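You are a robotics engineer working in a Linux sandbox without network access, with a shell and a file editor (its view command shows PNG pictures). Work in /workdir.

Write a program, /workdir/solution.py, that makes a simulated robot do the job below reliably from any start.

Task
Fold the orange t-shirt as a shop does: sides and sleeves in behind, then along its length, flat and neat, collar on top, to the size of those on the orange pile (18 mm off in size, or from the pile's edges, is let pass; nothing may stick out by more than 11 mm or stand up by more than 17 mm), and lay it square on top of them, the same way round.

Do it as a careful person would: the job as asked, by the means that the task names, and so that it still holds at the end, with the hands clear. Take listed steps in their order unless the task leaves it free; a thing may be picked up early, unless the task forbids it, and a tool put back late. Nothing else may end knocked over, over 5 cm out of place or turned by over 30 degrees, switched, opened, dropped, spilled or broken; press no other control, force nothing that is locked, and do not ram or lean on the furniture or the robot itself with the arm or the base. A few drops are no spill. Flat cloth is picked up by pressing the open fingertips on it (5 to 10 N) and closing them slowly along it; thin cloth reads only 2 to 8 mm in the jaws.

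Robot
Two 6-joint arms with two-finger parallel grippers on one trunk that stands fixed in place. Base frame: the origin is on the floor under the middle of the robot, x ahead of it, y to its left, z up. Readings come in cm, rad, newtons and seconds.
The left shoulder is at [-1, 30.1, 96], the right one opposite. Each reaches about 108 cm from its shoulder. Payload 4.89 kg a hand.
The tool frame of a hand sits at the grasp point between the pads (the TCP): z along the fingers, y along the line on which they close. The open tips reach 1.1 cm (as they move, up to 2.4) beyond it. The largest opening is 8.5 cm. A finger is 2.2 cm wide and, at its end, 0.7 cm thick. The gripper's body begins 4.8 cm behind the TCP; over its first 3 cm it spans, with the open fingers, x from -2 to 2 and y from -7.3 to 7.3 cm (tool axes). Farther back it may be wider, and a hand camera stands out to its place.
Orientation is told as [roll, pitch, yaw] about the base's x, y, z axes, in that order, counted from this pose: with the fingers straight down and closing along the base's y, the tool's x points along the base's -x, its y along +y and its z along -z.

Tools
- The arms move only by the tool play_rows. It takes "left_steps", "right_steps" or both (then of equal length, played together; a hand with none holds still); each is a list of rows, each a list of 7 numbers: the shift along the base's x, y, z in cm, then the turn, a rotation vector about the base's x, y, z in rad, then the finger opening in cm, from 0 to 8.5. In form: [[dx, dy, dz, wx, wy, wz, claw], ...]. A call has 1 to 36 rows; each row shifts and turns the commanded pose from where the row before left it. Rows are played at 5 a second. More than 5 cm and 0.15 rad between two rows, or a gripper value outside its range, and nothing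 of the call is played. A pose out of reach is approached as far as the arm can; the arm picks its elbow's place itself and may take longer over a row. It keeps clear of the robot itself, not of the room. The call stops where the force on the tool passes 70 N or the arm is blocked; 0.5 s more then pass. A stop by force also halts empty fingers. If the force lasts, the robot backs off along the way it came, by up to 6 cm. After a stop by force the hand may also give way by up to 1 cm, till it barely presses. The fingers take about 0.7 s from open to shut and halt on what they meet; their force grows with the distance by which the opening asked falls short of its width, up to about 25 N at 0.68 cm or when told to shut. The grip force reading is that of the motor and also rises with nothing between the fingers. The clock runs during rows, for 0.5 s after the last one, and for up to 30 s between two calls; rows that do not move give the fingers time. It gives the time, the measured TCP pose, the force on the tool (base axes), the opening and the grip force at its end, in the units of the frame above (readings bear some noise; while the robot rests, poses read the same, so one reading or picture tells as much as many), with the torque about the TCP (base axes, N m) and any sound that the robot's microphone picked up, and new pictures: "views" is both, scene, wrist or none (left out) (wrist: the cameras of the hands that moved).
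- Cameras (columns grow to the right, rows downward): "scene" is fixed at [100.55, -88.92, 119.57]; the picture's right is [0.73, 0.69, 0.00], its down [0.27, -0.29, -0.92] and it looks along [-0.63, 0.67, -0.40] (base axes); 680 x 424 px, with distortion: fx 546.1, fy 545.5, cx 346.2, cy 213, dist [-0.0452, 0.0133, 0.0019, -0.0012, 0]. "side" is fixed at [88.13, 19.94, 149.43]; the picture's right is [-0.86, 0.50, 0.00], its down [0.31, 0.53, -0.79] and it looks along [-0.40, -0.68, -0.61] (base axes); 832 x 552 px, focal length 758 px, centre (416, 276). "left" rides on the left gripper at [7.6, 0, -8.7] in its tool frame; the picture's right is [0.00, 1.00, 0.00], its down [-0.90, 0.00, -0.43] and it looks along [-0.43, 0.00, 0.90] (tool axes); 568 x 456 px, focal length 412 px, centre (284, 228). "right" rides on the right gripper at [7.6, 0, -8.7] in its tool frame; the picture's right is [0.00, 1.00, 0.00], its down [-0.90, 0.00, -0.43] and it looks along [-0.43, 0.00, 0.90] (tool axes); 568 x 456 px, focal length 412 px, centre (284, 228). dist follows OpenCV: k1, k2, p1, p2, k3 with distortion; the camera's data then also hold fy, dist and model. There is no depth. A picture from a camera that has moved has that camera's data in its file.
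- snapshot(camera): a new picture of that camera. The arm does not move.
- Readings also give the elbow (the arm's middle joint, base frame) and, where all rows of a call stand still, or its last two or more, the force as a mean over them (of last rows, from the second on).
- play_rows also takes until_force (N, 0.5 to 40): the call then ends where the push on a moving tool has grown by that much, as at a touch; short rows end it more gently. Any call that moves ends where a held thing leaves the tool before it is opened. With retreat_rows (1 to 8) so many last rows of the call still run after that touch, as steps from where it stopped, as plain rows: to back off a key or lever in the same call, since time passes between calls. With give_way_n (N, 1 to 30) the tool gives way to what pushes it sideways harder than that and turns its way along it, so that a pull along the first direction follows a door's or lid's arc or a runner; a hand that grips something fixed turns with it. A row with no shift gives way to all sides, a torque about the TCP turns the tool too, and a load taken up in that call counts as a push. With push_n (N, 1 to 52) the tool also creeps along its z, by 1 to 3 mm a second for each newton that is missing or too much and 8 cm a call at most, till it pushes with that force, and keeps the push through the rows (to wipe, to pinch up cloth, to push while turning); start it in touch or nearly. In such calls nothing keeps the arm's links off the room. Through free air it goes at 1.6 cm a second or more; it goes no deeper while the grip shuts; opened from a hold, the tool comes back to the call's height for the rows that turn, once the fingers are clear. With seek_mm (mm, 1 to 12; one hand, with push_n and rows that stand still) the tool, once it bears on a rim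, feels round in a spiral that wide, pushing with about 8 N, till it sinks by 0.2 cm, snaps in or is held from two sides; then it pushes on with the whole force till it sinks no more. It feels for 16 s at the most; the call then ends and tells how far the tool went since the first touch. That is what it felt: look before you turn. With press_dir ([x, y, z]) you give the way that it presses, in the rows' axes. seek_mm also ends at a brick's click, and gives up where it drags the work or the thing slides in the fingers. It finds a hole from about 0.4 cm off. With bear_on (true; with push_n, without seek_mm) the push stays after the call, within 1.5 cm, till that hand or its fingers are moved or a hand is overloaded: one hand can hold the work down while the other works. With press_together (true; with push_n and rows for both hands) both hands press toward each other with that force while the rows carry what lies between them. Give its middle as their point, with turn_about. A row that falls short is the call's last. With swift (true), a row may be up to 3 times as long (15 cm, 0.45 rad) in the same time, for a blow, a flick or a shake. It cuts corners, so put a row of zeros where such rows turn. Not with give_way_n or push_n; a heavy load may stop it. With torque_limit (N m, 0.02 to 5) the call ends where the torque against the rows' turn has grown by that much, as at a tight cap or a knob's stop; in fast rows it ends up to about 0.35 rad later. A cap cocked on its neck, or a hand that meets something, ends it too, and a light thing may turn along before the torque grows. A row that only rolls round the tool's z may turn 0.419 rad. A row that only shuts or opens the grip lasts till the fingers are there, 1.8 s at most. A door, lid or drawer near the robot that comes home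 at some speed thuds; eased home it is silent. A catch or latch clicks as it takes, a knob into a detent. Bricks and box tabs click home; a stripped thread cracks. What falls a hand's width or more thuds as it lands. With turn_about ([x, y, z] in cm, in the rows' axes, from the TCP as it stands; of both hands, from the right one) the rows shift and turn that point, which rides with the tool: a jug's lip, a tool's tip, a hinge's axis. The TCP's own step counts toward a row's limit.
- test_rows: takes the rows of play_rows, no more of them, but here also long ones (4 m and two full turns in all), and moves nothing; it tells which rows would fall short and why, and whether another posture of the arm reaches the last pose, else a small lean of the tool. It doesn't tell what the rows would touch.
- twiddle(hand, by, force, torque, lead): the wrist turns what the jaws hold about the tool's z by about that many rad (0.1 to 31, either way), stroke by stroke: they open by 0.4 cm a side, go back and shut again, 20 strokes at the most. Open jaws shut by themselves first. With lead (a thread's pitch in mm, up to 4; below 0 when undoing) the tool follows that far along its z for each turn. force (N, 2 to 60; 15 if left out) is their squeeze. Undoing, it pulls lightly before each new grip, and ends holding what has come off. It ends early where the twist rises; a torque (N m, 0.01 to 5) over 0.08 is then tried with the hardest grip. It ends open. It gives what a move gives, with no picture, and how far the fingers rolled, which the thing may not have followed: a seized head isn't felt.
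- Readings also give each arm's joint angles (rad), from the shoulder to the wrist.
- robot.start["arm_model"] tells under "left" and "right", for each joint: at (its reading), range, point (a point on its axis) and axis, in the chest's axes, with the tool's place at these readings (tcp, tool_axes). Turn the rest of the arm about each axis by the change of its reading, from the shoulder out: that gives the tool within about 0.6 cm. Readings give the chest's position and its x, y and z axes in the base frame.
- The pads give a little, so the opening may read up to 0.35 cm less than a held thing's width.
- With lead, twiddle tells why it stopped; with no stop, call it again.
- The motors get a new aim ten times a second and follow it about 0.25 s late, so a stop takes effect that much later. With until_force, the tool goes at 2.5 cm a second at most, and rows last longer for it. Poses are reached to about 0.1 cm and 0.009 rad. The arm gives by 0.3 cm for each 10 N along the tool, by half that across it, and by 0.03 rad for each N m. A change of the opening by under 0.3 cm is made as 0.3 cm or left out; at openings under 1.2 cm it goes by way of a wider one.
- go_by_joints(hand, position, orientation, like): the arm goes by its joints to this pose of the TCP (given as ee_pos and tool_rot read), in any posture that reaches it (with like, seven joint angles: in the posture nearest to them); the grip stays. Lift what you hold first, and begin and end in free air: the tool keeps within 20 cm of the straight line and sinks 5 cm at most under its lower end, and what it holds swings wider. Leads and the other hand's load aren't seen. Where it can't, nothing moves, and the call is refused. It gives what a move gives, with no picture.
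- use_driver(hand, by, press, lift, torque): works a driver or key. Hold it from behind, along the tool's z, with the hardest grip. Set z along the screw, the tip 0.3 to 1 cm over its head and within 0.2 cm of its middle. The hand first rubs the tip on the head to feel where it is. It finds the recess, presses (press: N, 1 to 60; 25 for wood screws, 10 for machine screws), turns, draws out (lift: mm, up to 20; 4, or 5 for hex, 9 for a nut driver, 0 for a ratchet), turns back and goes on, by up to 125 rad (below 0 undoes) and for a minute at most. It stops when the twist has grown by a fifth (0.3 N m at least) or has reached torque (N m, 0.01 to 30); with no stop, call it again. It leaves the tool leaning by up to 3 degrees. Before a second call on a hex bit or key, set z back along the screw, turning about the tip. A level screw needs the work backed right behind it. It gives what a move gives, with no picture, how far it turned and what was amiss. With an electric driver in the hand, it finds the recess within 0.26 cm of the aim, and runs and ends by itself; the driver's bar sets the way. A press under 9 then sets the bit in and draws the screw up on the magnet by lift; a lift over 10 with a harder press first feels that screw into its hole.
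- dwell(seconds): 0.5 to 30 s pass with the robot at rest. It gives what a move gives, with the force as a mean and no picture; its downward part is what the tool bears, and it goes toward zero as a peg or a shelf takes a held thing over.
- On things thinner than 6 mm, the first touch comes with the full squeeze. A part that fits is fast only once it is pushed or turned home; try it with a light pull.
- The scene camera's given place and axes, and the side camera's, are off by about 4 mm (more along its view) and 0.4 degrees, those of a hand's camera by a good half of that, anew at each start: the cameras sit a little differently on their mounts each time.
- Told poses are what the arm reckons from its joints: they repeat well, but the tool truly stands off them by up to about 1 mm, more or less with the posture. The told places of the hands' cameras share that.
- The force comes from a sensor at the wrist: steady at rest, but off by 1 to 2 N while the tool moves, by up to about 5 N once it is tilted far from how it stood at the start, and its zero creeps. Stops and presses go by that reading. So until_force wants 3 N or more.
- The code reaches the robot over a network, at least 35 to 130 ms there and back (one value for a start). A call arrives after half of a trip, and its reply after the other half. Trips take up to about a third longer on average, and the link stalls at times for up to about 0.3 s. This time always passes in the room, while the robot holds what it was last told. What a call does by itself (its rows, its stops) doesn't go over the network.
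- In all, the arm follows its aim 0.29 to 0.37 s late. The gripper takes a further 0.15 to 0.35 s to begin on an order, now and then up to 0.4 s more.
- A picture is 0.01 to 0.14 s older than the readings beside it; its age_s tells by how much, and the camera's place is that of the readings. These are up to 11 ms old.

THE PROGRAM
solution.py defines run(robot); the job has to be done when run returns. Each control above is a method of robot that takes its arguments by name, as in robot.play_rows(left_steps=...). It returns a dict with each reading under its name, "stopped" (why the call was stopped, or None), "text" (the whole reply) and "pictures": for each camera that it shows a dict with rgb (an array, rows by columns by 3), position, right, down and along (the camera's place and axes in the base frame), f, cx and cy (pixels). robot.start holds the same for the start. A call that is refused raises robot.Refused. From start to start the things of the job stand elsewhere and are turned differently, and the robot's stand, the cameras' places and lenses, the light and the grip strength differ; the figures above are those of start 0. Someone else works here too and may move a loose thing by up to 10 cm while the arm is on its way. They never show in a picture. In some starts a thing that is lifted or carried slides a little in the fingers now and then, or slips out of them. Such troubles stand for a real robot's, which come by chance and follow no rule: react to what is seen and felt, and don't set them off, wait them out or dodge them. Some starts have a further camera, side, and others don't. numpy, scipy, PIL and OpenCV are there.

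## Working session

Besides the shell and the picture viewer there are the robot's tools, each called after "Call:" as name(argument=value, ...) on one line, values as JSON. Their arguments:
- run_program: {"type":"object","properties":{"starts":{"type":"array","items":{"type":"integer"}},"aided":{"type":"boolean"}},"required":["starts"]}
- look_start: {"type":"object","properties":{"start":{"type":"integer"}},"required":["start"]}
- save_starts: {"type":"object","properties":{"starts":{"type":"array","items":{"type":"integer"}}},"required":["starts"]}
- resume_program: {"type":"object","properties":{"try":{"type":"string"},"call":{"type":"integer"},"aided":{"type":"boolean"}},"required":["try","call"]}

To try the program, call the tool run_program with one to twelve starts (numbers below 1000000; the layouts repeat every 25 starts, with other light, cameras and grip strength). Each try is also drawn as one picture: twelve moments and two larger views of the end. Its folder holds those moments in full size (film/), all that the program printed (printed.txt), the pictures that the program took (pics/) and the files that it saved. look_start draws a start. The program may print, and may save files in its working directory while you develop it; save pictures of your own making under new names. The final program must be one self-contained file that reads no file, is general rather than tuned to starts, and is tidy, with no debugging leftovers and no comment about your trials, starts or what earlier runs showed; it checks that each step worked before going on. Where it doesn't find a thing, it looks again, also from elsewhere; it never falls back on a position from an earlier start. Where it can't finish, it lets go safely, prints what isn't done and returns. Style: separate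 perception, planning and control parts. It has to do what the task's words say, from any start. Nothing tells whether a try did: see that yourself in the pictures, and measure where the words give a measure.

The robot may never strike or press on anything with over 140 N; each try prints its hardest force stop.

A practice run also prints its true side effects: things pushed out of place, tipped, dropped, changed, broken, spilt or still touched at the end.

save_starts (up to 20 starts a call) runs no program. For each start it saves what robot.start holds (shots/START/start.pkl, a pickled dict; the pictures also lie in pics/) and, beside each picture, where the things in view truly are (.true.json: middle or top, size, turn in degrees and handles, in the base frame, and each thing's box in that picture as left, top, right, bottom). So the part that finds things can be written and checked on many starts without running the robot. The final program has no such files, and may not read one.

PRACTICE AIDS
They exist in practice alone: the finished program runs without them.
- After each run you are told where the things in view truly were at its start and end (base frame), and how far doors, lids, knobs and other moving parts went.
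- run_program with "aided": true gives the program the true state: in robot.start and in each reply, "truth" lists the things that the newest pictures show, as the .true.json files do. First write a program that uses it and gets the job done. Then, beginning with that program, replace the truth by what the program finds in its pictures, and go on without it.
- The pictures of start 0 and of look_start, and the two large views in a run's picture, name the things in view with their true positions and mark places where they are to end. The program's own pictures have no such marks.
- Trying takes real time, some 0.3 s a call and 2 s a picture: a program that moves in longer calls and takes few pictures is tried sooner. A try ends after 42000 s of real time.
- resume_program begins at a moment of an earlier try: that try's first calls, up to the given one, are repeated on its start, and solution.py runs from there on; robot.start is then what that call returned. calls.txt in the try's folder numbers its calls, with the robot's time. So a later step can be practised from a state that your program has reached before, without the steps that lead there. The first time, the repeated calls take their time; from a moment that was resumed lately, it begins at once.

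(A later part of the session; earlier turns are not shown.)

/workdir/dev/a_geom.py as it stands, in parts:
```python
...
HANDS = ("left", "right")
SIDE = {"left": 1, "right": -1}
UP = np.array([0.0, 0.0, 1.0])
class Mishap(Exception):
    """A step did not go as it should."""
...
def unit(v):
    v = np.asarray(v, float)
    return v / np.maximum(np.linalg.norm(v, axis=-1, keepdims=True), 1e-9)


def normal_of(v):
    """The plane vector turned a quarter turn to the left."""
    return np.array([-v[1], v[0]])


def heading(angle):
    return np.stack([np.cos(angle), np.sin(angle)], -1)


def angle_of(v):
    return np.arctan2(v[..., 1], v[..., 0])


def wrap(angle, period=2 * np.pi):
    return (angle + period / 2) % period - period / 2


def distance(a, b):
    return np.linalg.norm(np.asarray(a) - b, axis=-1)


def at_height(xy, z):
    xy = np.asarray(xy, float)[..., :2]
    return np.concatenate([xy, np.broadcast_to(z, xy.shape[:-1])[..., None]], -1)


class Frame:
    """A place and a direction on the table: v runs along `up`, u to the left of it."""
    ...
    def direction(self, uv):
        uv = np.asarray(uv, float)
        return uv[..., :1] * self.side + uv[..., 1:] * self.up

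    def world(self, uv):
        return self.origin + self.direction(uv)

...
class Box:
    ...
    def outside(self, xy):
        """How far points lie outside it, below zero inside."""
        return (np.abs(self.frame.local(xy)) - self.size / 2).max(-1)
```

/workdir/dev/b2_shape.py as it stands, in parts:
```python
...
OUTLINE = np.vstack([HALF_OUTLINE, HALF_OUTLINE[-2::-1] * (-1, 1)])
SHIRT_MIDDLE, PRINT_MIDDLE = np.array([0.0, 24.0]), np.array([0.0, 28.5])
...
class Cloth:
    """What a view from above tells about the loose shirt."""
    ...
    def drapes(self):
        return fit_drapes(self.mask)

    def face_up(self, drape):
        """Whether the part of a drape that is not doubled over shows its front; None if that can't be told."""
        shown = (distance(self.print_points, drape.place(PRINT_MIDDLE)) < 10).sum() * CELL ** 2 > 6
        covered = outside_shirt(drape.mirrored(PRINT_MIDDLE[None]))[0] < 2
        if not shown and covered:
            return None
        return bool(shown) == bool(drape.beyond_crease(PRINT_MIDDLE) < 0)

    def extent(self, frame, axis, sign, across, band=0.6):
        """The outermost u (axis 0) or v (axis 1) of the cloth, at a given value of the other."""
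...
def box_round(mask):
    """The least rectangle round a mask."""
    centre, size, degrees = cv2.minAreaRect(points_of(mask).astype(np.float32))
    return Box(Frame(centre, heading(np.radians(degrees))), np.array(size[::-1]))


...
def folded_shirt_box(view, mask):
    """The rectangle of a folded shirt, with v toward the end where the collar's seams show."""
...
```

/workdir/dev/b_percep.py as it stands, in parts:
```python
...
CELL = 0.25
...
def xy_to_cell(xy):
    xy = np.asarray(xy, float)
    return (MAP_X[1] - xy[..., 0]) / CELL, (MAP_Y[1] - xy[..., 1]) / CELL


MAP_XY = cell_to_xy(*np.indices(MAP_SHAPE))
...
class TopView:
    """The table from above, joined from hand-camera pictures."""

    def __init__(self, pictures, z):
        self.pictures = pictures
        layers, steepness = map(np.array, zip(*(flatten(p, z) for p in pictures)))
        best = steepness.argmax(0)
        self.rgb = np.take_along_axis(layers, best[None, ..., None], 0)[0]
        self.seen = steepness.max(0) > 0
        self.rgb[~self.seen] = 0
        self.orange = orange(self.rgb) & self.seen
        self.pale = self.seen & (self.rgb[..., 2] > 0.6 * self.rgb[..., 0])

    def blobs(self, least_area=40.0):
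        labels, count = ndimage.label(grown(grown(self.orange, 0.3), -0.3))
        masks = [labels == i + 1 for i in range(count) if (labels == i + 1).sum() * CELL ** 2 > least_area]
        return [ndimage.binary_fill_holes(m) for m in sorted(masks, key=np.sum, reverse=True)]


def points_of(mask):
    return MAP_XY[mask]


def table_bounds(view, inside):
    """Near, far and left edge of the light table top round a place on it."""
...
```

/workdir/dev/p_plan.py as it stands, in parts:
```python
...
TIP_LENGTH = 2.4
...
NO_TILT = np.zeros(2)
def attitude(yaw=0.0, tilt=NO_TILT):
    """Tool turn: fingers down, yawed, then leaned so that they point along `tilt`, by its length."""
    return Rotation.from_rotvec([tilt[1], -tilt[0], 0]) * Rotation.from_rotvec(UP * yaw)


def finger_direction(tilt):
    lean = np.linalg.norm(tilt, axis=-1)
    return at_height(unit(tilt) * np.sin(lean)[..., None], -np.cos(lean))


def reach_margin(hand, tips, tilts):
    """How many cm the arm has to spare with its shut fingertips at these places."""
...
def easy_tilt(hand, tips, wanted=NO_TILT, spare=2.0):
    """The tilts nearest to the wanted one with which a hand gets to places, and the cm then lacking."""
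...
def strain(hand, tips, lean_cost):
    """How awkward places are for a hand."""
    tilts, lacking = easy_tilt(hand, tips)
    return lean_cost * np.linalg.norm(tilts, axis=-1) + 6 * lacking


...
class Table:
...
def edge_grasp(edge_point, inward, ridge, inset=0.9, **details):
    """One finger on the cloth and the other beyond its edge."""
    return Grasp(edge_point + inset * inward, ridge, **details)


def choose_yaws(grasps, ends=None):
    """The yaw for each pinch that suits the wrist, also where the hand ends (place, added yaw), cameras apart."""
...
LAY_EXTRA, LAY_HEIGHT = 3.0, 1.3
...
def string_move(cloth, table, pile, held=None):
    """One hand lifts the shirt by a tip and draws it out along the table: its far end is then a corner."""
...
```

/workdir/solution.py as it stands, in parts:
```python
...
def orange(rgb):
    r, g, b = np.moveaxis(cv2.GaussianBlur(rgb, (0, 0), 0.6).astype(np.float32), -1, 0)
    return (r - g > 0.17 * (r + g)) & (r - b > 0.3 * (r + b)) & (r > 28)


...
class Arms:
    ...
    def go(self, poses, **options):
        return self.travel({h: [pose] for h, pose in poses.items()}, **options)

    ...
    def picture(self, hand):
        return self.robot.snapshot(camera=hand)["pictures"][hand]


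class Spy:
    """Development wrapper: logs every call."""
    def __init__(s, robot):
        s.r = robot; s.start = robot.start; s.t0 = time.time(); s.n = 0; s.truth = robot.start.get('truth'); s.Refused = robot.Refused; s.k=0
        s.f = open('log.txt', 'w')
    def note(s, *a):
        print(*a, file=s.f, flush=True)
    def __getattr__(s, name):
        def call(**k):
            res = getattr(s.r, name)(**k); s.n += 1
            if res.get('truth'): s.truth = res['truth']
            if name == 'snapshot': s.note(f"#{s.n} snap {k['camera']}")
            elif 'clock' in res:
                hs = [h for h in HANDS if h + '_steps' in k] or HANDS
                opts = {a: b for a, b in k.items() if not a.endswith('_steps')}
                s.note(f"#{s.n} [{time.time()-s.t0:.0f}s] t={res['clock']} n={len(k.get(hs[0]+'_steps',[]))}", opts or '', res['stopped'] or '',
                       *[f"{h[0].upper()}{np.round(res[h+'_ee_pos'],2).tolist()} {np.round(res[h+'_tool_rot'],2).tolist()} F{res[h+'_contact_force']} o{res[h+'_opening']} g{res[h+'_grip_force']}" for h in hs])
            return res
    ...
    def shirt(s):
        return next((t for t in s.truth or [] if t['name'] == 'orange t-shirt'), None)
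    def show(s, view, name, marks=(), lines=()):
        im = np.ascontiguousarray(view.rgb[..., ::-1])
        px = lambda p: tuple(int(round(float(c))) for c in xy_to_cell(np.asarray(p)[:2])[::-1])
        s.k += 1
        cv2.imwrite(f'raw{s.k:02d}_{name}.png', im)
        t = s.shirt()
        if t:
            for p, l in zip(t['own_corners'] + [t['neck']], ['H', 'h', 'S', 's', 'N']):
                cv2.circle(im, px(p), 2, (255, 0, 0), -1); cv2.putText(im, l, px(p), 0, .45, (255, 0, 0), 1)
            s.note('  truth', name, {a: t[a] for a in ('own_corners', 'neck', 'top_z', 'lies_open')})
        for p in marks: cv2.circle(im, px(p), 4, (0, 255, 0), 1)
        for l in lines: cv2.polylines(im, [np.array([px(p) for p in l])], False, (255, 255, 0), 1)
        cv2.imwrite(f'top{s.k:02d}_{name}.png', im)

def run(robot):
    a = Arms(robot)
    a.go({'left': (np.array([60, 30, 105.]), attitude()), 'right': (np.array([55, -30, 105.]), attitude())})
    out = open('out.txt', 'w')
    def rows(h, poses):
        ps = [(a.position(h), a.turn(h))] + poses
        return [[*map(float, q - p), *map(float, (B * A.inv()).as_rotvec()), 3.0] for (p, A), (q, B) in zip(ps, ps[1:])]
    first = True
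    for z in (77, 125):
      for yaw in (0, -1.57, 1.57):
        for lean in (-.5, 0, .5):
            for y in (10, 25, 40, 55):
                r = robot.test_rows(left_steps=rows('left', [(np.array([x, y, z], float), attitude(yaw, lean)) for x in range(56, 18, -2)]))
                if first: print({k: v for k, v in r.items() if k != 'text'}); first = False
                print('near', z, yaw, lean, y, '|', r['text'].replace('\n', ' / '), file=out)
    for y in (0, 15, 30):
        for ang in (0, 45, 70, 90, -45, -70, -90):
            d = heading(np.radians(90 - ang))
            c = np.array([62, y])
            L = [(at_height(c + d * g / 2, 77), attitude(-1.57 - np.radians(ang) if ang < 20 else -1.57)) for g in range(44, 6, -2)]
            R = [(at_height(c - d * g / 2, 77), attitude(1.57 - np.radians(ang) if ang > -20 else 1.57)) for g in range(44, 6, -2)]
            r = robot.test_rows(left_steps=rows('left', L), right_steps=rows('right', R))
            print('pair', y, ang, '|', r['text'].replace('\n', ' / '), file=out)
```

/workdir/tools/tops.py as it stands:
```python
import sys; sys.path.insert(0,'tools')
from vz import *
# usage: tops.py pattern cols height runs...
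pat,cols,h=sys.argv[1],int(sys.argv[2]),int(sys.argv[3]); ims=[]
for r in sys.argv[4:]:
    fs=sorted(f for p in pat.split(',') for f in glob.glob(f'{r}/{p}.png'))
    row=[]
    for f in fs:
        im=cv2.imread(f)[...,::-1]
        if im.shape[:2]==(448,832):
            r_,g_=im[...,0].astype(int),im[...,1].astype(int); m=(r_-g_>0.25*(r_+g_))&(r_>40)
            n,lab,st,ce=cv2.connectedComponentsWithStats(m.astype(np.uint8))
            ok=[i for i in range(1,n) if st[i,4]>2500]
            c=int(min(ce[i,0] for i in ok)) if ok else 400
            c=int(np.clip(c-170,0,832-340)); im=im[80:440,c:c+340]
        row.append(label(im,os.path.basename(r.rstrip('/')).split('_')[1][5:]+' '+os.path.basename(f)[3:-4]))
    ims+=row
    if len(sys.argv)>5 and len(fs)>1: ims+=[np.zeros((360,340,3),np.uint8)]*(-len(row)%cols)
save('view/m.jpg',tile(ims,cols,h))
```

```bash
cd /workdir && cat > dev/c_control.py <<'E'


# ---------------------------------------------------------------- control
ROWS_PER_CALL, WIDE_OPEN = 36, 8.5


def tip_length(opening):
    """How far the fingertips reach beyond the TCP at an opening."""
    return TIP_LENGTH - (5.72 - np.sqrt(5.72 ** 2 - (opening / 2 - 0.49) ** 2))


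class Arms:
    """Moves the two hands and keeps the newest readings."""

    def __init__(self, robot):
        self.robot = robot
        self.reading = dict(robot.start)
        self.grip = {h: 0.0 if self.reading[h + "_grip_force"] > 8 else min(self.opening(h), WIDE_OPEN) for h in HANDS}
        self.yaw = {h: self.reading[h + "_tool_rot"][2] for h in HANDS}

    def position(self, hand):
        return np.array(self.reading[hand + "_ee_pos"], float)

    def turn(self, hand):
        return Rotation.from_euler("xyz", self.reading[hand + "_tool_rot"])

    def tip(self, hand):
        return self.position(hand) + TIP_LENGTH * self.turn(hand).apply(-UP)

    def force(self, hand):
        return np.array(self.reading[hand + "_contact_force"], float)

    def opening(self, hand):
        return float(self.reading[hand + "_opening"])

    def holds(self, hand):
        return self.grip[hand] == 0 and self.opening(hand) > 0.08

    def play(self, rows, **options):
        """Plays rows, given by hand; returns why they were stopped, or None."""
        count = len(next(iter(rows.values())))
        for first in range(0, count, ROWS_PER_CALL):
            steps = {h + "_steps": np.asarray(r, float)[first:first + ROWS_PER_CALL].tolist() for h, r in rows.items()}
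            reply = self.robot.play_rows(**steps, **options)
            self.reading.update(reply)
            for hand in rows:
                self.grip[hand] = steps[hand + "_steps"][-1][6]
                self.yaw[hand] += wrap(self.present_yaw(hand) - self.yaw[hand] - np.sum(steps[hand + "_steps"], 0)[5]) \
                    + np.sum(steps[hand + "_steps"], 0)[5]
            if reply["stopped"]:
                return reply["stopped"]
        return None

    def present_yaw(self, hand):
        _, _, z, w = self.turn(hand).as_quat()
        return 2 * np.arctan2(z, w)

    def present_tilt(self, hand):
        swing = (self.turn(hand) * attitude(-self.present_yaw(hand))).as_rotvec()
        return np.array([-swing[1], swing[0]])

    def rows_along(self, routes, speed):
        """Rows that take hands together through lists of (tip, yaw, tilt), easing in and out."""
        stops = {h: np.array([[*self.tip(h), self.yaw[h], *self.present_tilt(h)]]
                             + [[*tip, yaw, *easy_tilt(h, tip, tilt)[0]] for tip, yaw, tilt in route]) for h, route in routes.items()}
        legs = np.array([np.diff(s, axis=0) for s in stops.values()])
        spans = np.maximum(np.linalg.norm(legs[..., :3], axis=-1) / (speed / 5), np.linalg.norm(legs[..., 3:], axis=-1) / 0.135)
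        marks = np.concatenate([[0], np.cumsum(spans.max(0) + 1e-3)])
        pace = np.ones(int(np.ceil(marks[-1] + 1)))
        pace[[0, -1]] = 0.5
        times = np.concatenate([[0], np.cumsum(pace)]) * marks[-1] / pace.sum()
        rows = {}
        for hand, table in stops.items():
            states = np.transpose([np.interp(times, marks, column) for column in table.T])
            places = states[:, :3] - TIP_LENGTH * finger_direction(states[:, 4:])
            turns = [attitude(state[3], state[4:]) for state in states]
            rows[hand] = [[*(q - p), *(b * a.inv()).as_rotvec(), self.grip[hand]]
                          for p, q, a, b in zip(places, places[1:], turns, turns[1:])]
        return rows

    def travel(self, routes, speed=22.0):
        """Follows routes to their ends."""
        for _ in range(3):
            stopped = self.play(self.rows_along(routes, speed))
            if stopped:
                raise Mishap(stopped)
            if max(distance(self.tip(h), route[-1][0]) for h, route in routes.items()) < 1.0:
                return
            routes = {h: route[-1:] for h, route in routes.items()}
        if max(distance(self.tip(h), route[-1][0]) for h, route in routes.items()) > 5.0:
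            raise Mishap("a place is out of reach")

    def picture(self, hand):
        return self.robot.snapshot(camera=hand)["pictures"][hand]


class Hands:
    """The things that the hands do with cloth."""

    def __init__(self, arms, table_z):
        self.arms, self.table_z = arms, table_z
        self.rest = {"left": np.array([44.0, max(arms.tip("left")[1], 20) + 18]), "right": np.array([44.0, arms.tip("right")[1] - 8])}

    def raised(self, hand, height=16.0):
        tip = self.arms.tip(hand)
        return at_height(tip, max(tip[2], self.table_z + height)), self.arms.yaw[hand], self.arms.present_tilt(hand)

    def make_way(self, hand):
        """Takes an idle hand out of the other's way."""
        self.arms.travel({hand: [self.raised(hand), (at_height(self.rest[hand], self.table_z + 42), 0.0, NO_TILT)]})

    def photograph(self, places, aim):
        """Pictures from hands held above places, turned toward a line x = aim; also tipped forward if aim is None."""
        routes = {}
        for hand, place in places.items():
            self.arms.grip[hand] = WIDE_OPEN
            tip = np.array(place, float)
            while True:
                pitch = 0.445 - np.arctan2(aim - tip[0] + 4, tip[2] + 12 - self.table_z)
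                if reach_margin(hand, tip, np.array([-pitch, 0])) > 2.2 or tip[0] < 38:
                    break
                tip -= (1.0, 0.0, 0.2)
            routes[hand] = [self.raised(hand), (tip, 0.0, np.array([-pitch, 0]))]
        self.arms.travel(routes)
        return [self.arms.picture(hand) for hand in places]

    def pinch(self, grasps, level, yaws, force=6.0):
        """Presses the open fingertips on the cloth and shuts them."""
        arms, routes = self.arms, {}
        for hand, grasp in grasps.items():
            arms.grip[hand] = grasp.opening
            tilt = easy_tilt(hand, at_height(grasp.xy, level + 4))[0]
            fingers = finger_direction(tilt)
            lower_finger = abs(attitude(yaws[hand], tilt).apply((0, 1, 0))[2]) * grasp.opening / 2
            tip = at_height(grasp.xy, level + grasp.thickness + 0.1 + lower_finger) + fingers * (TIP_LENGTH - tip_length(grasp.opening))
            routes[hand] = [(tip + 14 * UP, yaws[hand], tilt), (tip + 3 * UP, yaws[hand], tilt), (tip, yaws[hand], tilt)]
        arms.travel(routes)
        arms.play({h: [[0, 0, 0, 0, 0, 0, g.opening]] * 3 for h, g in grasps.items()}, push_n=force)
        rows = {}
        for hand, grasp in grasps.items():
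            openings = [*np.linspace(grasp.opening - 0.7, 1.4, 4), 0, 0]
            rises = np.diff([tip_length(w) for w in [grasp.opening, grasp.opening, *openings[:-1]]])
            rows[hand] = [[0.03 * (-1) ** i, 0, rise, 0, 0, 0, w] for i, (w, rise) in enumerate(zip(openings, rises))]
        arms.play(rows)
        if not all(arms.holds(hand) for hand in grasps):
            raise Mishap("a pinch caught nothing")

    def release(self, hands, stroke=NO_TILT, opening=3.2):
        """Opens, strokes the pinched edge down along `stroke` and rises."""
        push = at_height(stroke, 0) / 2
        rows = [[0, 0, 0.02, 0, 0, 0, opening]] * 4 + [[*(push * k + UP * rise), 0, 0, 0, opening]
                                                       for k, rise in ((1, 0.1), (1, 0.4), (0.5, 1.5), (0, 3), (0, 4))]
        self.arms.play({hand: rows for hand in hands})

    def put_down(self):
        """Lowers whatever is still held to the table and lets go."""
        arms = self.arms
        shut = [hand for hand in HANDS if arms.grip[hand] == 0]
        holding = [hand for hand in shut if arms.holds(hand) and arms.tip(hand)[2] > self.table_z + 12]
        if holding:
            arms.play(arms.rows_along({h: [(at_height(arms.tip(h), self.table_z + 10), arms.yaw[h], NO_TILT)] for h in holding}, 18))
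        if shut:
            self.release(shut, opening=5.0)

    def stretch(self, across, most):
        """Parts the hands till the cloth between them is just taut, or to a gap of `most`; returns the gap."""
        arms = self.arms
        steps = int(np.ceil(most - distance(arms.tip("left"), arms.tip("right"))))
        if steps > 0:
            step = (most - distance(arms.tip("left"), arms.tip("right"))) / steps / 2
            if arms.play({h: [[*(SIDE[h] * step * across), 0, 0, 0, 0, 0]] * steps for h in HANDS}, until_force=3.5):
                return distance(arms.tip("left"), arms.tip("right")) - 1.5
        return distance(arms.tip("left"), arms.tip("right"))

    def hang_and_lay(self, move):
        """Lifts the shirt till it hangs free, then draws it down onto the table."""
        arms, grasps, hang, lay = self.arms, move.grasps, move.hang, move.lay
        pair = len(grasps) == 2
        line = grasps["left"].xy - grasps["right"].xy if pair else lay.across
        swing, gap = wrap(angle_of(lay.across) - angle_of(line)), np.linalg.norm(line) - 1.0 if pair else 0.0
        turns = {h: swing + wrap(angle_of(-SIDE[h] * line) - angle_of(g.ridge)) if pair
                 else wrap(angle_of(-lay.drag) - angle_of(g.ridge), np.pi) for h, g in grasps.items()}
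        yaws = choose_yaws(grasps, {h: (lay.end + SIDE[h] * lay.across * hang.gap / 2, turns[h]) for h in grasps})
        self.pinch(grasps, self.table_z, yaws)

        def stop(hand, middle, height, share=1.0):
            place = middle + SIDE[hand] * gap / 2 * heading(angle_of(line) + share * swing)
            return at_height(place, self.table_z + height), yaws[hand] + share * turns[hand], NO_TILT

        start, top = np.mean([g.xy for g in grasps.values()], 0), lay.end - (hang.depth + LAY_EXTRA) * lay.drag
        arms.travel({h: [stop(h, start + share * (top - start), rise * (hang.depth + 2), share)
                         for share, rise in ((0, 0.12), (0.25, 0.5), (0.6, 0.85), (1, 1))] for h in grasps})
        if pair:
            gap = self.stretch(lay.across, hang.gap - 2.0)
        if not all(arms.holds(hand) for hand in grasps):
            raise Mishap("the shirt slipped out")
        path = [(hang.depth + LAY_EXTRA, hang.depth + 2), *((LAY_EXTRA + k * hang.depth, 1 + k * hang.depth) for k in (0.75, 0.5, 0.25)),
                (LAY_EXTRA + 1, 2.5), (0, LAY_HEIGHT)]
        arms.travel({h: [stop(h, lay.end - back * lay.drag, height) for back, height in path] for h in grasps}, speed=19)
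        self.release(grasps, 1.5 * lay.drag)

    def fold_over(self, grasps, targets, end_height, yaws=None, rise=0.8):
        """Carries pinched edges in an arc to their targets."""
        yaws = yaws or choose_yaws(grasps, {h: (targets[h], 0.0) for h in grasps})
        self.pinch(grasps, self.table_z, yaws)
        routes = {hand: [] for hand in grasps}
        for (hand, grasp), angle in itertools.product(grasps.items(), np.linspace(0, np.pi, 9)[1:]):
            share, radius = (1 - np.cos(angle)) / 2, distance(grasp.xy, targets[hand]) / 2
            height = end_height * share + rise * radius * np.sin(angle)
            routes[hand].append((at_height(grasp.xy + share * (targets[hand] - grasp.xy), self.table_z + height), yaws[hand], NO_TILT))
        self.arms.travel(routes, speed=16)
        way = unit(sum(targets[h] - g.xy for h, g in grasps.items()))
        self.release(grasps, 1.5 * way)
E
cat > dev/d_job.py <<'E'


# ---------------------------------------------------------------- the job
TABLE_Z, PILE_HEIGHT = 74.0, 4.1
FLAT_MATCH = 0.915


class Job:
    def __init__(self, robot):
        self.arms = Arms(robot)
        self.hands = Hands(self.arms, TABLE_Z)
        self.table = self.pile = self.cloth = self.view = None

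    def survey(self):
        lanes = {"left": max(self.arms.tip("left")[1], 20), "right": self.arms.tip("right")[1]}
        places = {hand: (42, y, TABLE_Z + 55) for hand, y in lanes.items()}
        pictures = self.hands.photograph(places, 48) + self.hands.photograph(places, 76)
        self.view = TopView(pictures, TABLE_Z + 0.5)
        heap, pile = sorted(self.view.blobs(150)[:2], key=pile_likeness)
        near, far, left = table_bounds(self.view, points_of(heap).mean(0))
        near = near or 20.0
        self.table = Table(TABLE_Z, near, far or near + 70, left or lanes["left"] + 40)
        self.pile = box_round(pile)
        self.cloth = Cloth(self.view, heap)
        self.find_pile()

    def view_pile(self, height):
        x, y = self.pile.frame.origin
        pictures = self.hands.photograph({"right": (x - 2, y, TABLE_Z + 40)}, x)
        view = TopView(pictures, TABLE_Z + height)
        return view, min(view.blobs(150), key=lambda blob: distance(points_of(blob).mean(0), (x, y)))

    def find_pile(self):
        self.pile = folded_shirt_box(*self.view_pile(PILE_HEIGHT - 1))

    def look(self, middle, height=0.5):
        places = {hand: (middle[0] - 3, middle[1] + SIDE[hand] * 15, TABLE_Z + 48) for hand in HANDS}
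        pictures = self.hands.photograph(places, middle[0] - 6) + self.hands.photograph(places, middle[0] + 10)
        self.view = TopView(pictures, TABLE_Z + height)
        self.view.orange &= self.pile.outside(MAP_XY) > 3
        self.cloth = Cloth(self.view, self.view.blobs()[0])
        return self.cloth

    def unfold(self):
        last = None
        for _ in range(8):
            cloth = self.cloth
            flat = cloth.drapes[0]
            if flat.match > FLAT_MATCH and not cloth.face_up(flat):
                return flat.frame
            strung = last is not None and last.name == "string"
            move = ((ends_move if strung else corner_move)(cloth, self.table, self.pile) if last else None) \
                or string_move(cloth, self.table, self.pile, last.lay.end if strung else None)
            for hand in set(HANDS) - set(move.grasps):
                self.hands.make_way(hand)
            try:
                self.hands.hang_and_lay(move)
                last = move
                self.look(move.lay.end - move.hang.depth / 2 * move.lay.drag)
            except Mishap as mishap:
                print("again:", mishap)
                self.hands.put_down()
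                self.look(cloth.middle)
        raise Mishap("the shirt would not lie flat")

    def share_out(self, items):
        """Gives two (grasp, target) to the hands that they suit."""
        def cost(order):
            return sum(strain(h, at_height([g.xy, t], TABLE_Z), 20).sum() - 0.1 * SIDE[h] * g.xy[1] for h, (g, t) in zip(HANDS, order))
        order = min((items, items[::-1]), key=cost)
        return {h: g for h, (g, _) in zip(HANDS, order)}, {h: t for h, (_, t) in zip(HANDS, order)}

    def fold_side(self, frame, sign, line):
        cloth, inward = self.cloth, -sign * frame.side
        hem_v = cloth.extent(frame, 1, -1, sign * 13) + 1.6
        hem = np.array([cloth.extent(frame, 0, sign, hem_v + 0.5), hem_v])
        local = frame.local(cloth.points)
        cuff = local[sign * local[:, 0] > (sign * local[:, 0]).max() - 0.8].mean(0) + (sign * 0.4, 0)
        items = [(edge_grasp(frame.world(p), inward, frame.up), frame.world((2 * line - p[0], p[1])) - 0.9 * inward) for p in (hem, cuff)]
        self.hands.fold_over(*self.share_out(items), 1.6)
        self.look(frame.world(SHIRT_MIDDLE), 0.9)

    def fold_length(self, frame, collar_over):
        cloth, items = self.cloth, []
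        top = cloth.extent(frame, 1, 1, 0, 8)
        for sign in (1, -1):
            u = cloth.extent(frame, 0, sign, 41 if collar_over else 3) - sign * 2.4
            hem, shoulder = cloth.extent(frame, 1, -1, u), cloth.extent(frame, 1, 1, u)
            if collar_over:
                items.append((edge_grasp(frame.world((u, shoulder)), -frame.up, frame.side, 1.2, opening=4.2, thickness=0.7),
                              frame.world((u, hem + top - shoulder + 0.9))))
            else:
                items.append((edge_grasp(frame.world((u, hem)), frame.up, frame.side, thickness=0.7), frame.world((u, top - 1.5))))
        self.hands.fold_over(*self.share_out(items), 2.6, rise=0.7)
        self.look(frame.world((0, 12 if collar_over else 36)), 1.4)
E
cat > dev/e7.py <<'E'


def transfer(j, up, flip, edge):
    """up: from the fold edge to the open end. edge: 'fold', 'open', 'side', 'low'."""
    a, hd, pile, note = j.arms, j.hands, j.pile, SPY.note
    f = Frame(j.cloth.middle, up); c = j.cloth
    v0, v1 = c.extent(f, 1, -1, 0, 7), c.extent(f, 1, 1, 0, 7); u0, u1 = c.extent(f, 0, -1, 0, 7), c.extent(f, 0, 1, 0, 7)
    note('package', round(u1 - u0, 1), round(v1 - v0, 1))
    f = Frame(f.world(((u0 + u1) / 2, (v0 + v1) / 2)), up); size = np.array([u1 - u0, v1 - v0])
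    turn = wrap(angle_of(pile.frame.up) - angle_of(up))
    n = np.array({'fold': (0, -1), 'open': (0, 1), 'side': (1 if flip else -1, 0), 'low': (-1, 0)}[edge], float)
    nw = f.direction(n); D = np.abs(n) @ size
    if flip and edge in ('fold', 'open'):
        turn = wrap(turn + np.pi); drag = pile.frame.direction(n)
    elif flip:
        drag = -pile.frame.direction(n)
    else:
        drag = pile.frame.direction(n)
    e = f.world(n * size / 2)
    if edge == 'open': e = f.world((0, c.extent(f, 1, 1, 0)))
    g = edge_grasp(e, -nw, normal_of(nw), 1.7, opening=5.2, thickness=1.0)
    end = pile.frame.origin + drag * (D / 2 - 1.7)
    hd.make_way('left')
    yaw = choose_yaws({'right': g}, {'right': (end, turn)})['right']
    hd.pinch({'right': g}, TABLE_Z, {'right': yaw})
    a.picture('right')
    top = TABLE_Z + PILE_HEIGHT
    H = D + 1
    R = [(at_height(g.xy - nw * 2, TABLE_Z + 5), yaw, NO_TILT), (at_height(g.xy - nw * D * .5, TABLE_Z + D * .7), yaw, NO_TILT),
         (at_height(g.xy - nw * D * .6, top + H + 2), yaw, NO_TILT)]
    a.travel({'right': R}, 16)
    SPY.snapshot(camera='scene')
    a.travel({'right': [(at_height(end - drag * (D - 1), top + H + 2), yaw + turn, NO_TILT)]}, 18)
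    SPY.snapshot(camera='scene')
    if 'side' in SPY.start['pictures']: SPY.snapshot(camera='side')
    a.travel({'right': [(at_height(end - drag * (D - 2), top + H - 2.5), yaw + turn, NO_TILT), (at_height(end - drag * 2.5, top + 3.5), yaw + turn, NO_TILT),
                        (at_height(end, top + 1.5), yaw + turn, NO_TILT)]}, 13)
    a.picture('right')
    hd.release(['right'], 1.5 * drag, 4.5)
    v, m = j.view_pile(PILE_HEIGHT + 1)
    SPY.show(v, 'placed', lines=[pile.frame.world(np.array([(1, 1), (1, -1), (-1, -1), (-1, 1), (1, 1)]) * pile.size / 2)])
    SPY.snapshot(camera='scene')


def run(robot):
    j = Job(spy(robot)); note = SPY.note
    j.survey()
    note('table', j.table, 'pile', j.pile.frame.origin, np.degrees(angle_of(j.pile.frame.up)) - 90, j.pile.size)
    k = min(((distance(j.pile.frame.origin, p), v) for p, v in (((59, -34.4), 0), ((49.4, -38.6), 1), ((57.2, -37), 2), ((64.8, -41.2), 3), ((41.6, -20.6), 4), ((76, -80), 5))))[1]
    collar_over, edge = [(False, 'fold'), (False, 'open'), (True, 'fold'), (True, 'side'), (False, 'side'), (False, 'fold')][k]
    note('variant', collar_over, edge)
    try:
        frame = j.unfold()
        signs = sorted((1, -1), key=lambda s: -s * frame.side[0])
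        for sign in signs:
            j.fold_side(frame, sign, sign * 10.0)
            note('edge', sign, [round(float(j.cloth.extent(frame, 0, sign, v)), 1) for v in range(3, 45, 4)])
        j.fold_length(frame, collar_over)
        transfer(j, -frame.up if collar_over else frame.up, not collar_over, edge)
    except Mishap as m:
        print('gave up', m); j.hands.put_down()
E
cat > dev/x_debug.py <<'E'


import time


class Spy:
    """Development wrapper: logs every call."""
    def __init__(s, robot):
        s.r = robot; s.start = robot.start; s.t0 = time.time(); s.n = 0; s.truth = robot.start.get('truth'); s.Refused = robot.Refused; s.k = 0
        s.f = open('log.txt', 'w')
    def note(s, *a):
        print(*a, file=s.f, flush=True)
    def __getattr__(s, name):
        def call(**k):
            res = getattr(s.r, name)(**k); s.n += 1
            if res.get('truth'): s.truth = res['truth']
            if name == 'snapshot': s.note(f"#{s.n} snap {k['camera']}")
            elif name == 'test_rows': s.note(f"#{s.n} test", res['text'][:200])
            elif 'clock' in res:
                hs = [h for h in HANDS if h + '_steps' in k] or HANDS
                opts = {a: b for a, b in k.items() if not a.endswith('_steps')}
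                s.note(f"#{s.n} [{time.time()-s.t0:.0f}s] t={res['clock']} n={len(k.get(hs[0]+'_steps',[]))}", opts or '', res['stopped'] or '',
                       *[f"{h[0].upper()}{np.round(res[h+'_ee_pos'],1).tolist()} {np.round(res[h+'_tool_rot'],2).tolist()} F{res[h+'_contact_force']} o{res[h+'_opening']} g{res[h+'_grip_force']}".replace(', ', ',') for h in hs],
                       *[l for l in res['text'].split('\n') if 'short' in l or 'sound' in l])
            return res
        return call
    def shirt(s):
        return next((t for t in s.truth or [] if t['name'] == 'orange t-shirt'), None)
    def show(s, view, name, marks=(), lines=(), mask=None):
        im = np.ascontiguousarray(view.rgb[..., ::-1])
        s.k += 1
        cv2.imwrite(f'raw{s.k:02d}_{name}.png', im)
        t = s.shirt()
        if t:
            for p, l in zip(t['own_corners'] + [t['neck']], ['H', 'h', 'S', 's', 'N']):
                cv2.circle(im, s.px(p), 2, (255, 0, 0), -1); cv2.putText(im, l, s.px(p), 0, .45, (255, 0, 0), 1)
            s.note('  truth', s.k, name, {a: t[a] for a in ('own_corners', 'neck', 'top_z', 'lies_open')})
        s.last = (f'top{s.k:02d}_{name}.png', im)
        s.add(marks, lines)
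    def px(s, p):
        return tuple(int(round(float(c))) for c in xy_to_cell(np.asarray(p)[:2])[::-1])
    def add(s, marks=(), lines=(), colour=(255, 255, 0)):
        name, im = s.last
        for p in marks: cv2.circle(im, s.px(p), 4, (0, 255, 0), 1)
        for l in lines: cv2.polylines(im, [np.array([s.px(p) for p in l])], False, colour, 1)
        cv2.imwrite(name, im)


def dense(P, n=12):
    return np.vstack([a + (b - a) * np.linspace(0, 1, n)[:, None] for a, b in zip(P, np.roll(P, -1, 0))])


def spy(robot):
    global SPY
    SPY = Spy(robot); SPY.step = 'survey'

    def hook(cls, name, before=None, after=None):
        old = getattr(cls, name)
        def new(self, *a, **k):
            if before: before(self, *a, **k)
            r = old(self, *a, **k)
            if after: after(self, r, *a, **k)
            return r
        setattr(cls, name, new)

    def looked(j, r, *a, **k):
        flat, cr = j.cloth.drapes; d = flat if flat.match > cr[0].match - .02 else cr[0]
        SPY.show(j.view, SPY.step, lines=[d.place(dense(OUTLINE))] if SPY.step not in ('fold', 'survey', 'string') else [])
        SPY.note('  LOOK', SPY.k, SPY.step, 'flat', round(flat.match, 3), 'creased', round(cr[0].match, 3), 'area', round(j.cloth.mask.sum() * CELL ** 2), 'face_up', j.cloth.face_up(d))

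    def moving(h, move):
        SPY.step = move.name
        SPY.note('MOVE', move.name, 'end', move.lay.end.round(1), 'drag', move.lay.drag.round(2), 'cost', round(move.lay.cost, 1))

    def folding(h, grasps, targets, *a, **k):
        SPY.step = 'fold'; SPY.note('FOLD', {n: (g.xy.round(1), targets[n].round(1)) for n, g in grasps.items()}); SPY.add(list(targets.values()))

    def pinching(h, grasps, *a, **k):
        if hasattr(SPY, 'last'):
            SPY.add(lines=[[g.xy + normal_of(g.ridge) * g.opening / 2, g.xy - normal_of(g.ridge) * g.opening / 2, g.xy, g.xy + g.ridge] for g in grasps.values()], colour=(0, 255, 0))

    hook(Job, 'look', after=looked); hook(Job, 'survey', after=looked)
    hook(Hands, 'hang_and_lay', before=moving); hook(Hands, 'fold_over', before=folding); hook(Hands, 'pinch', before=pinching)
    return SPY
E
cat > build.sh <<'E'
#!/bin/sh
cd /workdir
cat dev/a_geom.py dev/b_percep.py dev/b2_shape.py dev/p_plan.py dev/c_control.py dev/d_job.py "$@" > solution.py
python3 -m py_compile solution.py
E
./build.sh dev/x_debug.py dev/e7.py && grep -n "def attitude" solution.py; python3 - <<'E'
import sys; sys.path.insert(0,'/workdir')
from solution import *
print(attitude(0,np.array([.3,0])).apply(-UP), finger_direction(np.array([.3,0])), attitude(1,np.array([.3,.2])).apply(-UP), finger_direction(np.array([.3,.2])), attitude(0,np.array([-.3,0])).as_euler('xyz'))
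E
```

```text
398:def attitude(yaw=0.0, tilt=NO_TILT):
[ 0.29552021  0.         -0.95533649] [ 0.29552021  0.         -0.95533649] [ 0.29354212  0.19569475 -0.93570112] [ 0.29354212  0.19569475 -0.93570112] [0.  0.3 0. ]
```

```bash
cd /workdir && cat > tools/mock.py <<'E'
"""Kinematic stand-in for the robot with a scripted table picture."""
import sys,os,pickle,time; sys.path.insert(0,'/workdir')
import numpy as np, cv2
from scipy.spatial.transform import Rotation as R
import solution as S
class Refused(Exception): pass
class Mock:
    Refused=Refused
    def __init__(s,script):
        s.p={'left':np.array([53.,19,101]),'right':np.array([56.,-31,105])}; s.R={h:R.identity() for h in s.p}; s.o={h:8.5 for h in s.p}
        s.script=script; s.k=0; s.clock=0; s.start=s.reply(); s.start['pictures']={}; s.active=0
    def reply(s):
        d={'stopped':None,'text':'every row is in reach','clock':round(s.clock,1),'pictures':{}}
        for h in s.p:
            d.update({h+'_ee_pos':s.p[h].tolist(),h+'_tool_rot':s.R[h].as_euler('xyz').tolist(),h+'_contact_force':[0,0,0],h+'_opening':max(s.o[h],.3),h+'_grip_force':40 if s.o[h]==0 else 0})
        return d
    def play_rows(s,left_steps=None,right_steps=None,**k):
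        rel=False
        if left_steps and right_steps: assert len(left_steps)==len(right_steps)
        for h,rows in (('left',left_steps),('right',right_steps)):
            if not rows: continue
            assert 1<=len(rows)<=36
            for r in rows:
                assert np.linalg.norm(r[:3])<=5 and np.linalg.norm(r[3:6])<=.15 and 0<=r[6]<=8.5,r
                s.p[h]=s.p[h]+r[:3]; s.R[h]=R.from_rotvec(r[3:6])*s.R[h]
                if s.o[h]==0 and r[6]>0: rel=True
                s.o[h]=r[6]
            n=len(rows)
        s.clock+=n/5+.6; s.k+=rel
        d=s.reply()
        if 'until_force' in k and any(r and r[0][2]<0 for r in (left_steps,right_steps)):
            for h,rows in (('left',left_steps),('right',right_steps)):
                if rows and s.p[h][2]<76.4: s.p[h][2]=76.4; d=s.reply(); d['stopped']='touch'
        return d
    def test_rows(s,**k): return {'text':'every row is in reach','stopped':None}
    def dwell(s,**k): return s.reply()
    def snapshot(s,camera):
        d=s.reply()
        if camera in s.p:
            A=s.R[camera].as_matrix()@np.diag([-1,1,-1]); c=dict(position=s.p[camera]+A@[7.6,0,-8.7],right=A@[0,1,0],down=A@[-.903,0,-.43],along=A@[-.43,0,.903],f=412.,cx=284.,cy=228.)
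            v,u=np.indices((456,568)); ray=c['along']+((u+.5-284)/412)[...,None]*c['right']+((v+.5-228)/412)[...,None]*c['down']
            P=c['position']+ray*((74.5-c['position'][2])/ray[...,2])[...,None]; r,cc=S.xy_to_cell(P[...,:2])
            c['rgb']=cv2.remap(s.script[min(s.k,len(s.script)-1)],cc.astype(np.float32),r.astype(np.float32),cv2.INTER_LINEAR); d['pictures']={camera:c}
        return d
def raw(n): return cv2.imread('/workdir/runs/006_start4/'+n+'.png')[...,::-1].copy()
base=raw('raw01_survey'); cv2.rectangle(base,(300,150),(462,400),(200,190,175),-1)
def poly(P,f):
    im=base.copy(); cv2.fillPoly(im,[np.stack(S.xy_to_cell(f.world(P))[::-1],-1).round().astype(np.int32)],(200,90,30)); return im
f=S.Frame((56,-8),S.heading(1.35)); O=S.OUTLINE
def shirt(n):
    im=raw(n); m=S.orange(im); m[:,470:]=0; m=S.ndimage.binary_fill_holes(m); o=base.copy(); o[m]=im[m]; return o
clip=lambda a,b,c,d:np.clip(O,(a,c),(b,d))
sg=1 if f.side[0]>0 else -1
script=[raw('raw01_survey'),shirt('raw03_lay2'),shirt('raw04_diag'),poly(O,f),poly(clip(-99 if sg>0 else -10.4,10.4 if sg>0 else 99,0,99),f),poly(clip(-10.4,10.4,0,99),f),poly(clip(-10.4,10.4,24,99),f),base]
os.makedirs('/tmp/mock',exist_ok=True); os.chdir('/tmp/mock'); os.system('rm -f *')
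m=Mock(script); t=time.time(); S.run(m); print('ok',m.clock,time.time()-t)
E
python3 tools/mock.py && grep -v snap /tmp/mock/log.txt | sed 's/F\[0,0,0\]//g' | cut -c1-170 | grep -v "^#" ; grep -c . /tmp/mock/log.txt; mkdir -p runs/000_startM && cp /tmp/mock/* runs/000_startM/ && python3 tools/tops.py 'top*' 4 330 runs/000_startM
```

```text
ok 160.20000000000005 5.893308401107788
  LOOK 1 survey flat 0.431 creased 0.594 area 303 face_up None
table Table(z=74.0, near=np.float64(20.5), far=np.float64(91.75), left=np.float64(60.0)) pile [ 48.87327576 -38.89541245] -85.36453676223755 [20.85049248 23.09313393]
variant False open
MOVE string end [40.5 48.1] drag [0. 1.] cost 0.0
  LOOK 2 string flat 0.595 creased 0.724 area 639 face_up None
MOVE ends end [35.5  9.1] drag [-1.  0.] cost -0.5
  LOOK 3 ends flat 0.65 creased 0.889 area 961 face_up None
MOVE side end [73.  15.1] drag [0.94 0.34] cost 1.1
  LOOK 4 side flat 0.987 creased 0.987 area 1713 face_up False
FOLD {'left': (array([87.8, 20.1]), array([58.7, 26.6])), 'right': (array([ 72. , -10.1]), array([60.2, -7.5]))}
  LOOK 5 fold flat 0.809 creased 0.987 area 1351 face_up None
edge -1 [-10.5, -10.5, -10.5, -10.5, -10.5, -10.4, -10.5, -10.5, -10.5, -10.6, -10.6]
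FOLD {'left': (array([39.4, 30.9]), array([68.1, 24.5])), 'right': (array([40.6, -3. ]), array([52.6, -5.6]))}
  LOOK 6 fold flat 0.653 creased 0.884 area 992 face_up None
edge 1 [10.6, 10.6, 10.6, 10.5, 10.5, 10.4, 10.6, 10.5, 10.4, 10.4, 10.5]
FOLD {'left': (array([64.1, -9. ]), array([74.1, 36. ])), 'right': (array([48.2, -5.5]), array([58.2, 39.5]))}
  LOOK 7 fold flat 0.51 creased 0.622 area 482 face_up None
package 21.0 24.5
113
```

Call:
run_program(starts=[1,4,3,17,8,0], aided=true)

```text
start 1: the program ran to its end; ended at 293 s after 110 calls; force stops 0; side effects: none; picture: runs/010_start1/film.png
truly, at the start (base frame, cm): orange t-shirt middle [61.3, 6.3, 77.5], its own corners (two of the hem, then the upper outer ends) [[53.9, 9.4, 74.2], [61.6, 8.5, 74.1], [59.4, -3.6, 74.1], [58.1, 15.2, 74.3]], the middle of its top edge [68.2, -1.8, 74.2], 17% lying open; folded orange t-shirt middle [59.0, -34.4, 77.1], turned -112.0 degrees; folded orange t-shirt middle [60.0, -34.1, 75.0], turned -115.0 degrees
truly, at the end (base frame, cm): orange t-shirt middle [58.8, 15.8, 74.9], its own corners (two of the hem, then the upper outer ends) [[63.4, 34.6, 74.4], [55.2, 28.7, 74.7], [33.3, 14.2, 74.6], [83.5, 4.1, 75.3]], the middle of its top edge [56.7, -1.5, 74.2], 67% lying open
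gave up the shirt would not lie flat

start 4: the program ran to its end; ended at 273 s after 110 calls; force stops 0; side effects: none; picture: runs/010_start4/film.png
truly, at the start (base frame, cm): orange t-shirt middle [57.4, -4.6, 77.5], its own corners (two of the hem, then the upper outer ends) [[49.4, -3.3, 74.2], [57.1, -2.3, 74.1], [58.0, -14.6, 74.1], [52.1, 3.3, 74.3]], the middle of its top edge [66.1, -10.7, 74.2], 17% lying open; folded orange t-shirt middle [49.4, -38.6, 77.1], turned -85.0 degrees; folded orange t-shirt middle [50.7, -37.8, 75.0], turned -88.0 degrees
truly, at the end (base frame, cm): orange t-shirt middle [52.2, 11.2, 74.5], its own corners (two of the hem, then the upper outer ends) [[32.3, 34.1, 74.9], [58.5, 31.5, 74.1], [80.2, 2.9, 74.6], [27.6, -1.4, 74.3]], the middle of its top edge [55.1, -9.3, 74.2], 90% lying open
gave up the shirt would not lie flat

start 3: the program ran to its end; ended at 288 s after 112 calls; force stops 0; side effects: none; picture: runs/010_start3/film.png
truly, at the start (base frame, cm): orange t-shirt middle [63.6, -10.3, 77.5], its own corners (two of the hem, then the upper outer ends) [[55.7, -8.3, 74.2], [63.6, -8.0, 74.1], [63.2, -20.3, 74.1], [59.1, -1.9, 74.3]], the middle of its top edge [71.6, -17.2, 74.2], 17% lying open; folded orange t-shirt middle [57.2, -37.0, 77.1], turned -99.0 degrees; folded orange t-shirt middle [58.2, -37.4, 75.0], turned -101.0 degrees
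truly, at the end (base frame, cm): orange t-shirt middle [51.3, 7.1, 74.8], its own corners (two of the hem, then the upper outer ends) [[74.7, 23.4, 75.4], [74.2, -7.9, 75.0], [36.9, -17.4, 75.0], [38.4, 32.9, 74.1]], the middle of its top edge [37.7, 8.7, 74.6], 77% lying open
gave up the shirt would not lie flat

start 17: the program ran to its end; ended at 271 s after 111 calls; force stops 0; side effects: none; picture: runs/010_start17/film.png
truly, at the start (base frame, cm): orange t-shirt middle [61.2, -3.1, 77.5], its own corners (two of the hem, then the upper outer ends) [[53.2, -1.7, 74.2], [61.0, -0.8, 74.1], [61.6, -13.1, 74.1], [56.1, 4.9, 74.3]], the middle of its top edge [69.8, -9.4, 74.2], 17% lying open; folded orange t-shirt middle [64.8, -41.2, 77.1], turned -113.0 degrees; folded orange t-shirt middle [65.8, -40.8, 75.0], turned -115.0 degrees
truly, at the end (base frame, cm): orange t-shirt middle [60.4, 14.8, 74.4], its own corners (two of the hem, then the upper outer ends) [[38.7, 34.2, 75.0], [63.5, 40.0, 75.2], [89.3, 12.6, 74.1], [39.7, -2.5, 75.3]], the middle of its top edge [67.9, -5.1, 74.2], 88% lying open
gave up the shirt would not lie flat

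start 8: the program ran to its end; ended at 284 s after 108 calls; force stops 0; side effects: none; picture: runs/010_start8/film.png
truly, at the start (base frame, cm): orange t-shirt middle [53.0, 13.8, 77.5], its own corners (two of the hem, then the upper outer ends) [[45.4, 10.9, 74.2], [51.6, 15.7, 74.1], [58.5, 5.4, 74.1], [44.5, 18.0, 74.3]], the middle of its top edge [63.6, 12.8, 74.2], 17% lying open; folded orange t-shirt middle [41.6, -20.6, 77.1], turned -92.0 degrees; folded orange t-shirt middle [42.5, -20.5, 75.0], turned -95.0 degrees
truly, at the end (base frame, cm): orange t-shirt middle [50.7, 24.4, 74.5], its own corners (two of the hem, then the upper outer ends) [[32.5, 45.4, 74.2], [54.2, 40.3, 74.2], [78.6, 18.6, 75.1], [27.5, 10.6, 75.4]], the middle of its top edge [54.6, 4.2, 74.2], 85% lying open
gave up the shirt would not lie flat

start 0: the program ran to its end; ended at 223 s after 85 calls; force stops 0; side effects: none; picture: runs/010_start0/film.png
truly, at the start (base frame, cm): orange t-shirt middle [75.2, -42.0, 77.5], its own corners (two of the hem, then the upper outer ends) [[67.1, -41.8, 74.2], [74.6, -39.8, 74.1], [77.1, -51.8, 74.1], [68.9, -34.9, 74.3]], the middle of its top edge [84.6, -47.0, 74.2], 17% lying open
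truly, at the end (base frame, cm): orange t-shirt middle [69.2, -16.7, 74.4], its own corners (two of the hem, then the upper outer ends) [[72.7, -43.7, 74.7], [47.2, -35.8, 74.2], [47.5, 2.0, 74.7], [97.5, -14.0, 74.8]], the middle of its top edge [75.5, 3.4, 74.2], 92% lying open; folded orange t-shirt middle [76.9, -78.3, 75.0], turned -80.0 degrees; folded orange t-shirt middle [75.8, -79.5, 77.1], turned -78.0 degrees
again: a pinch caught nothing
gave up a pinch caught nothing
```

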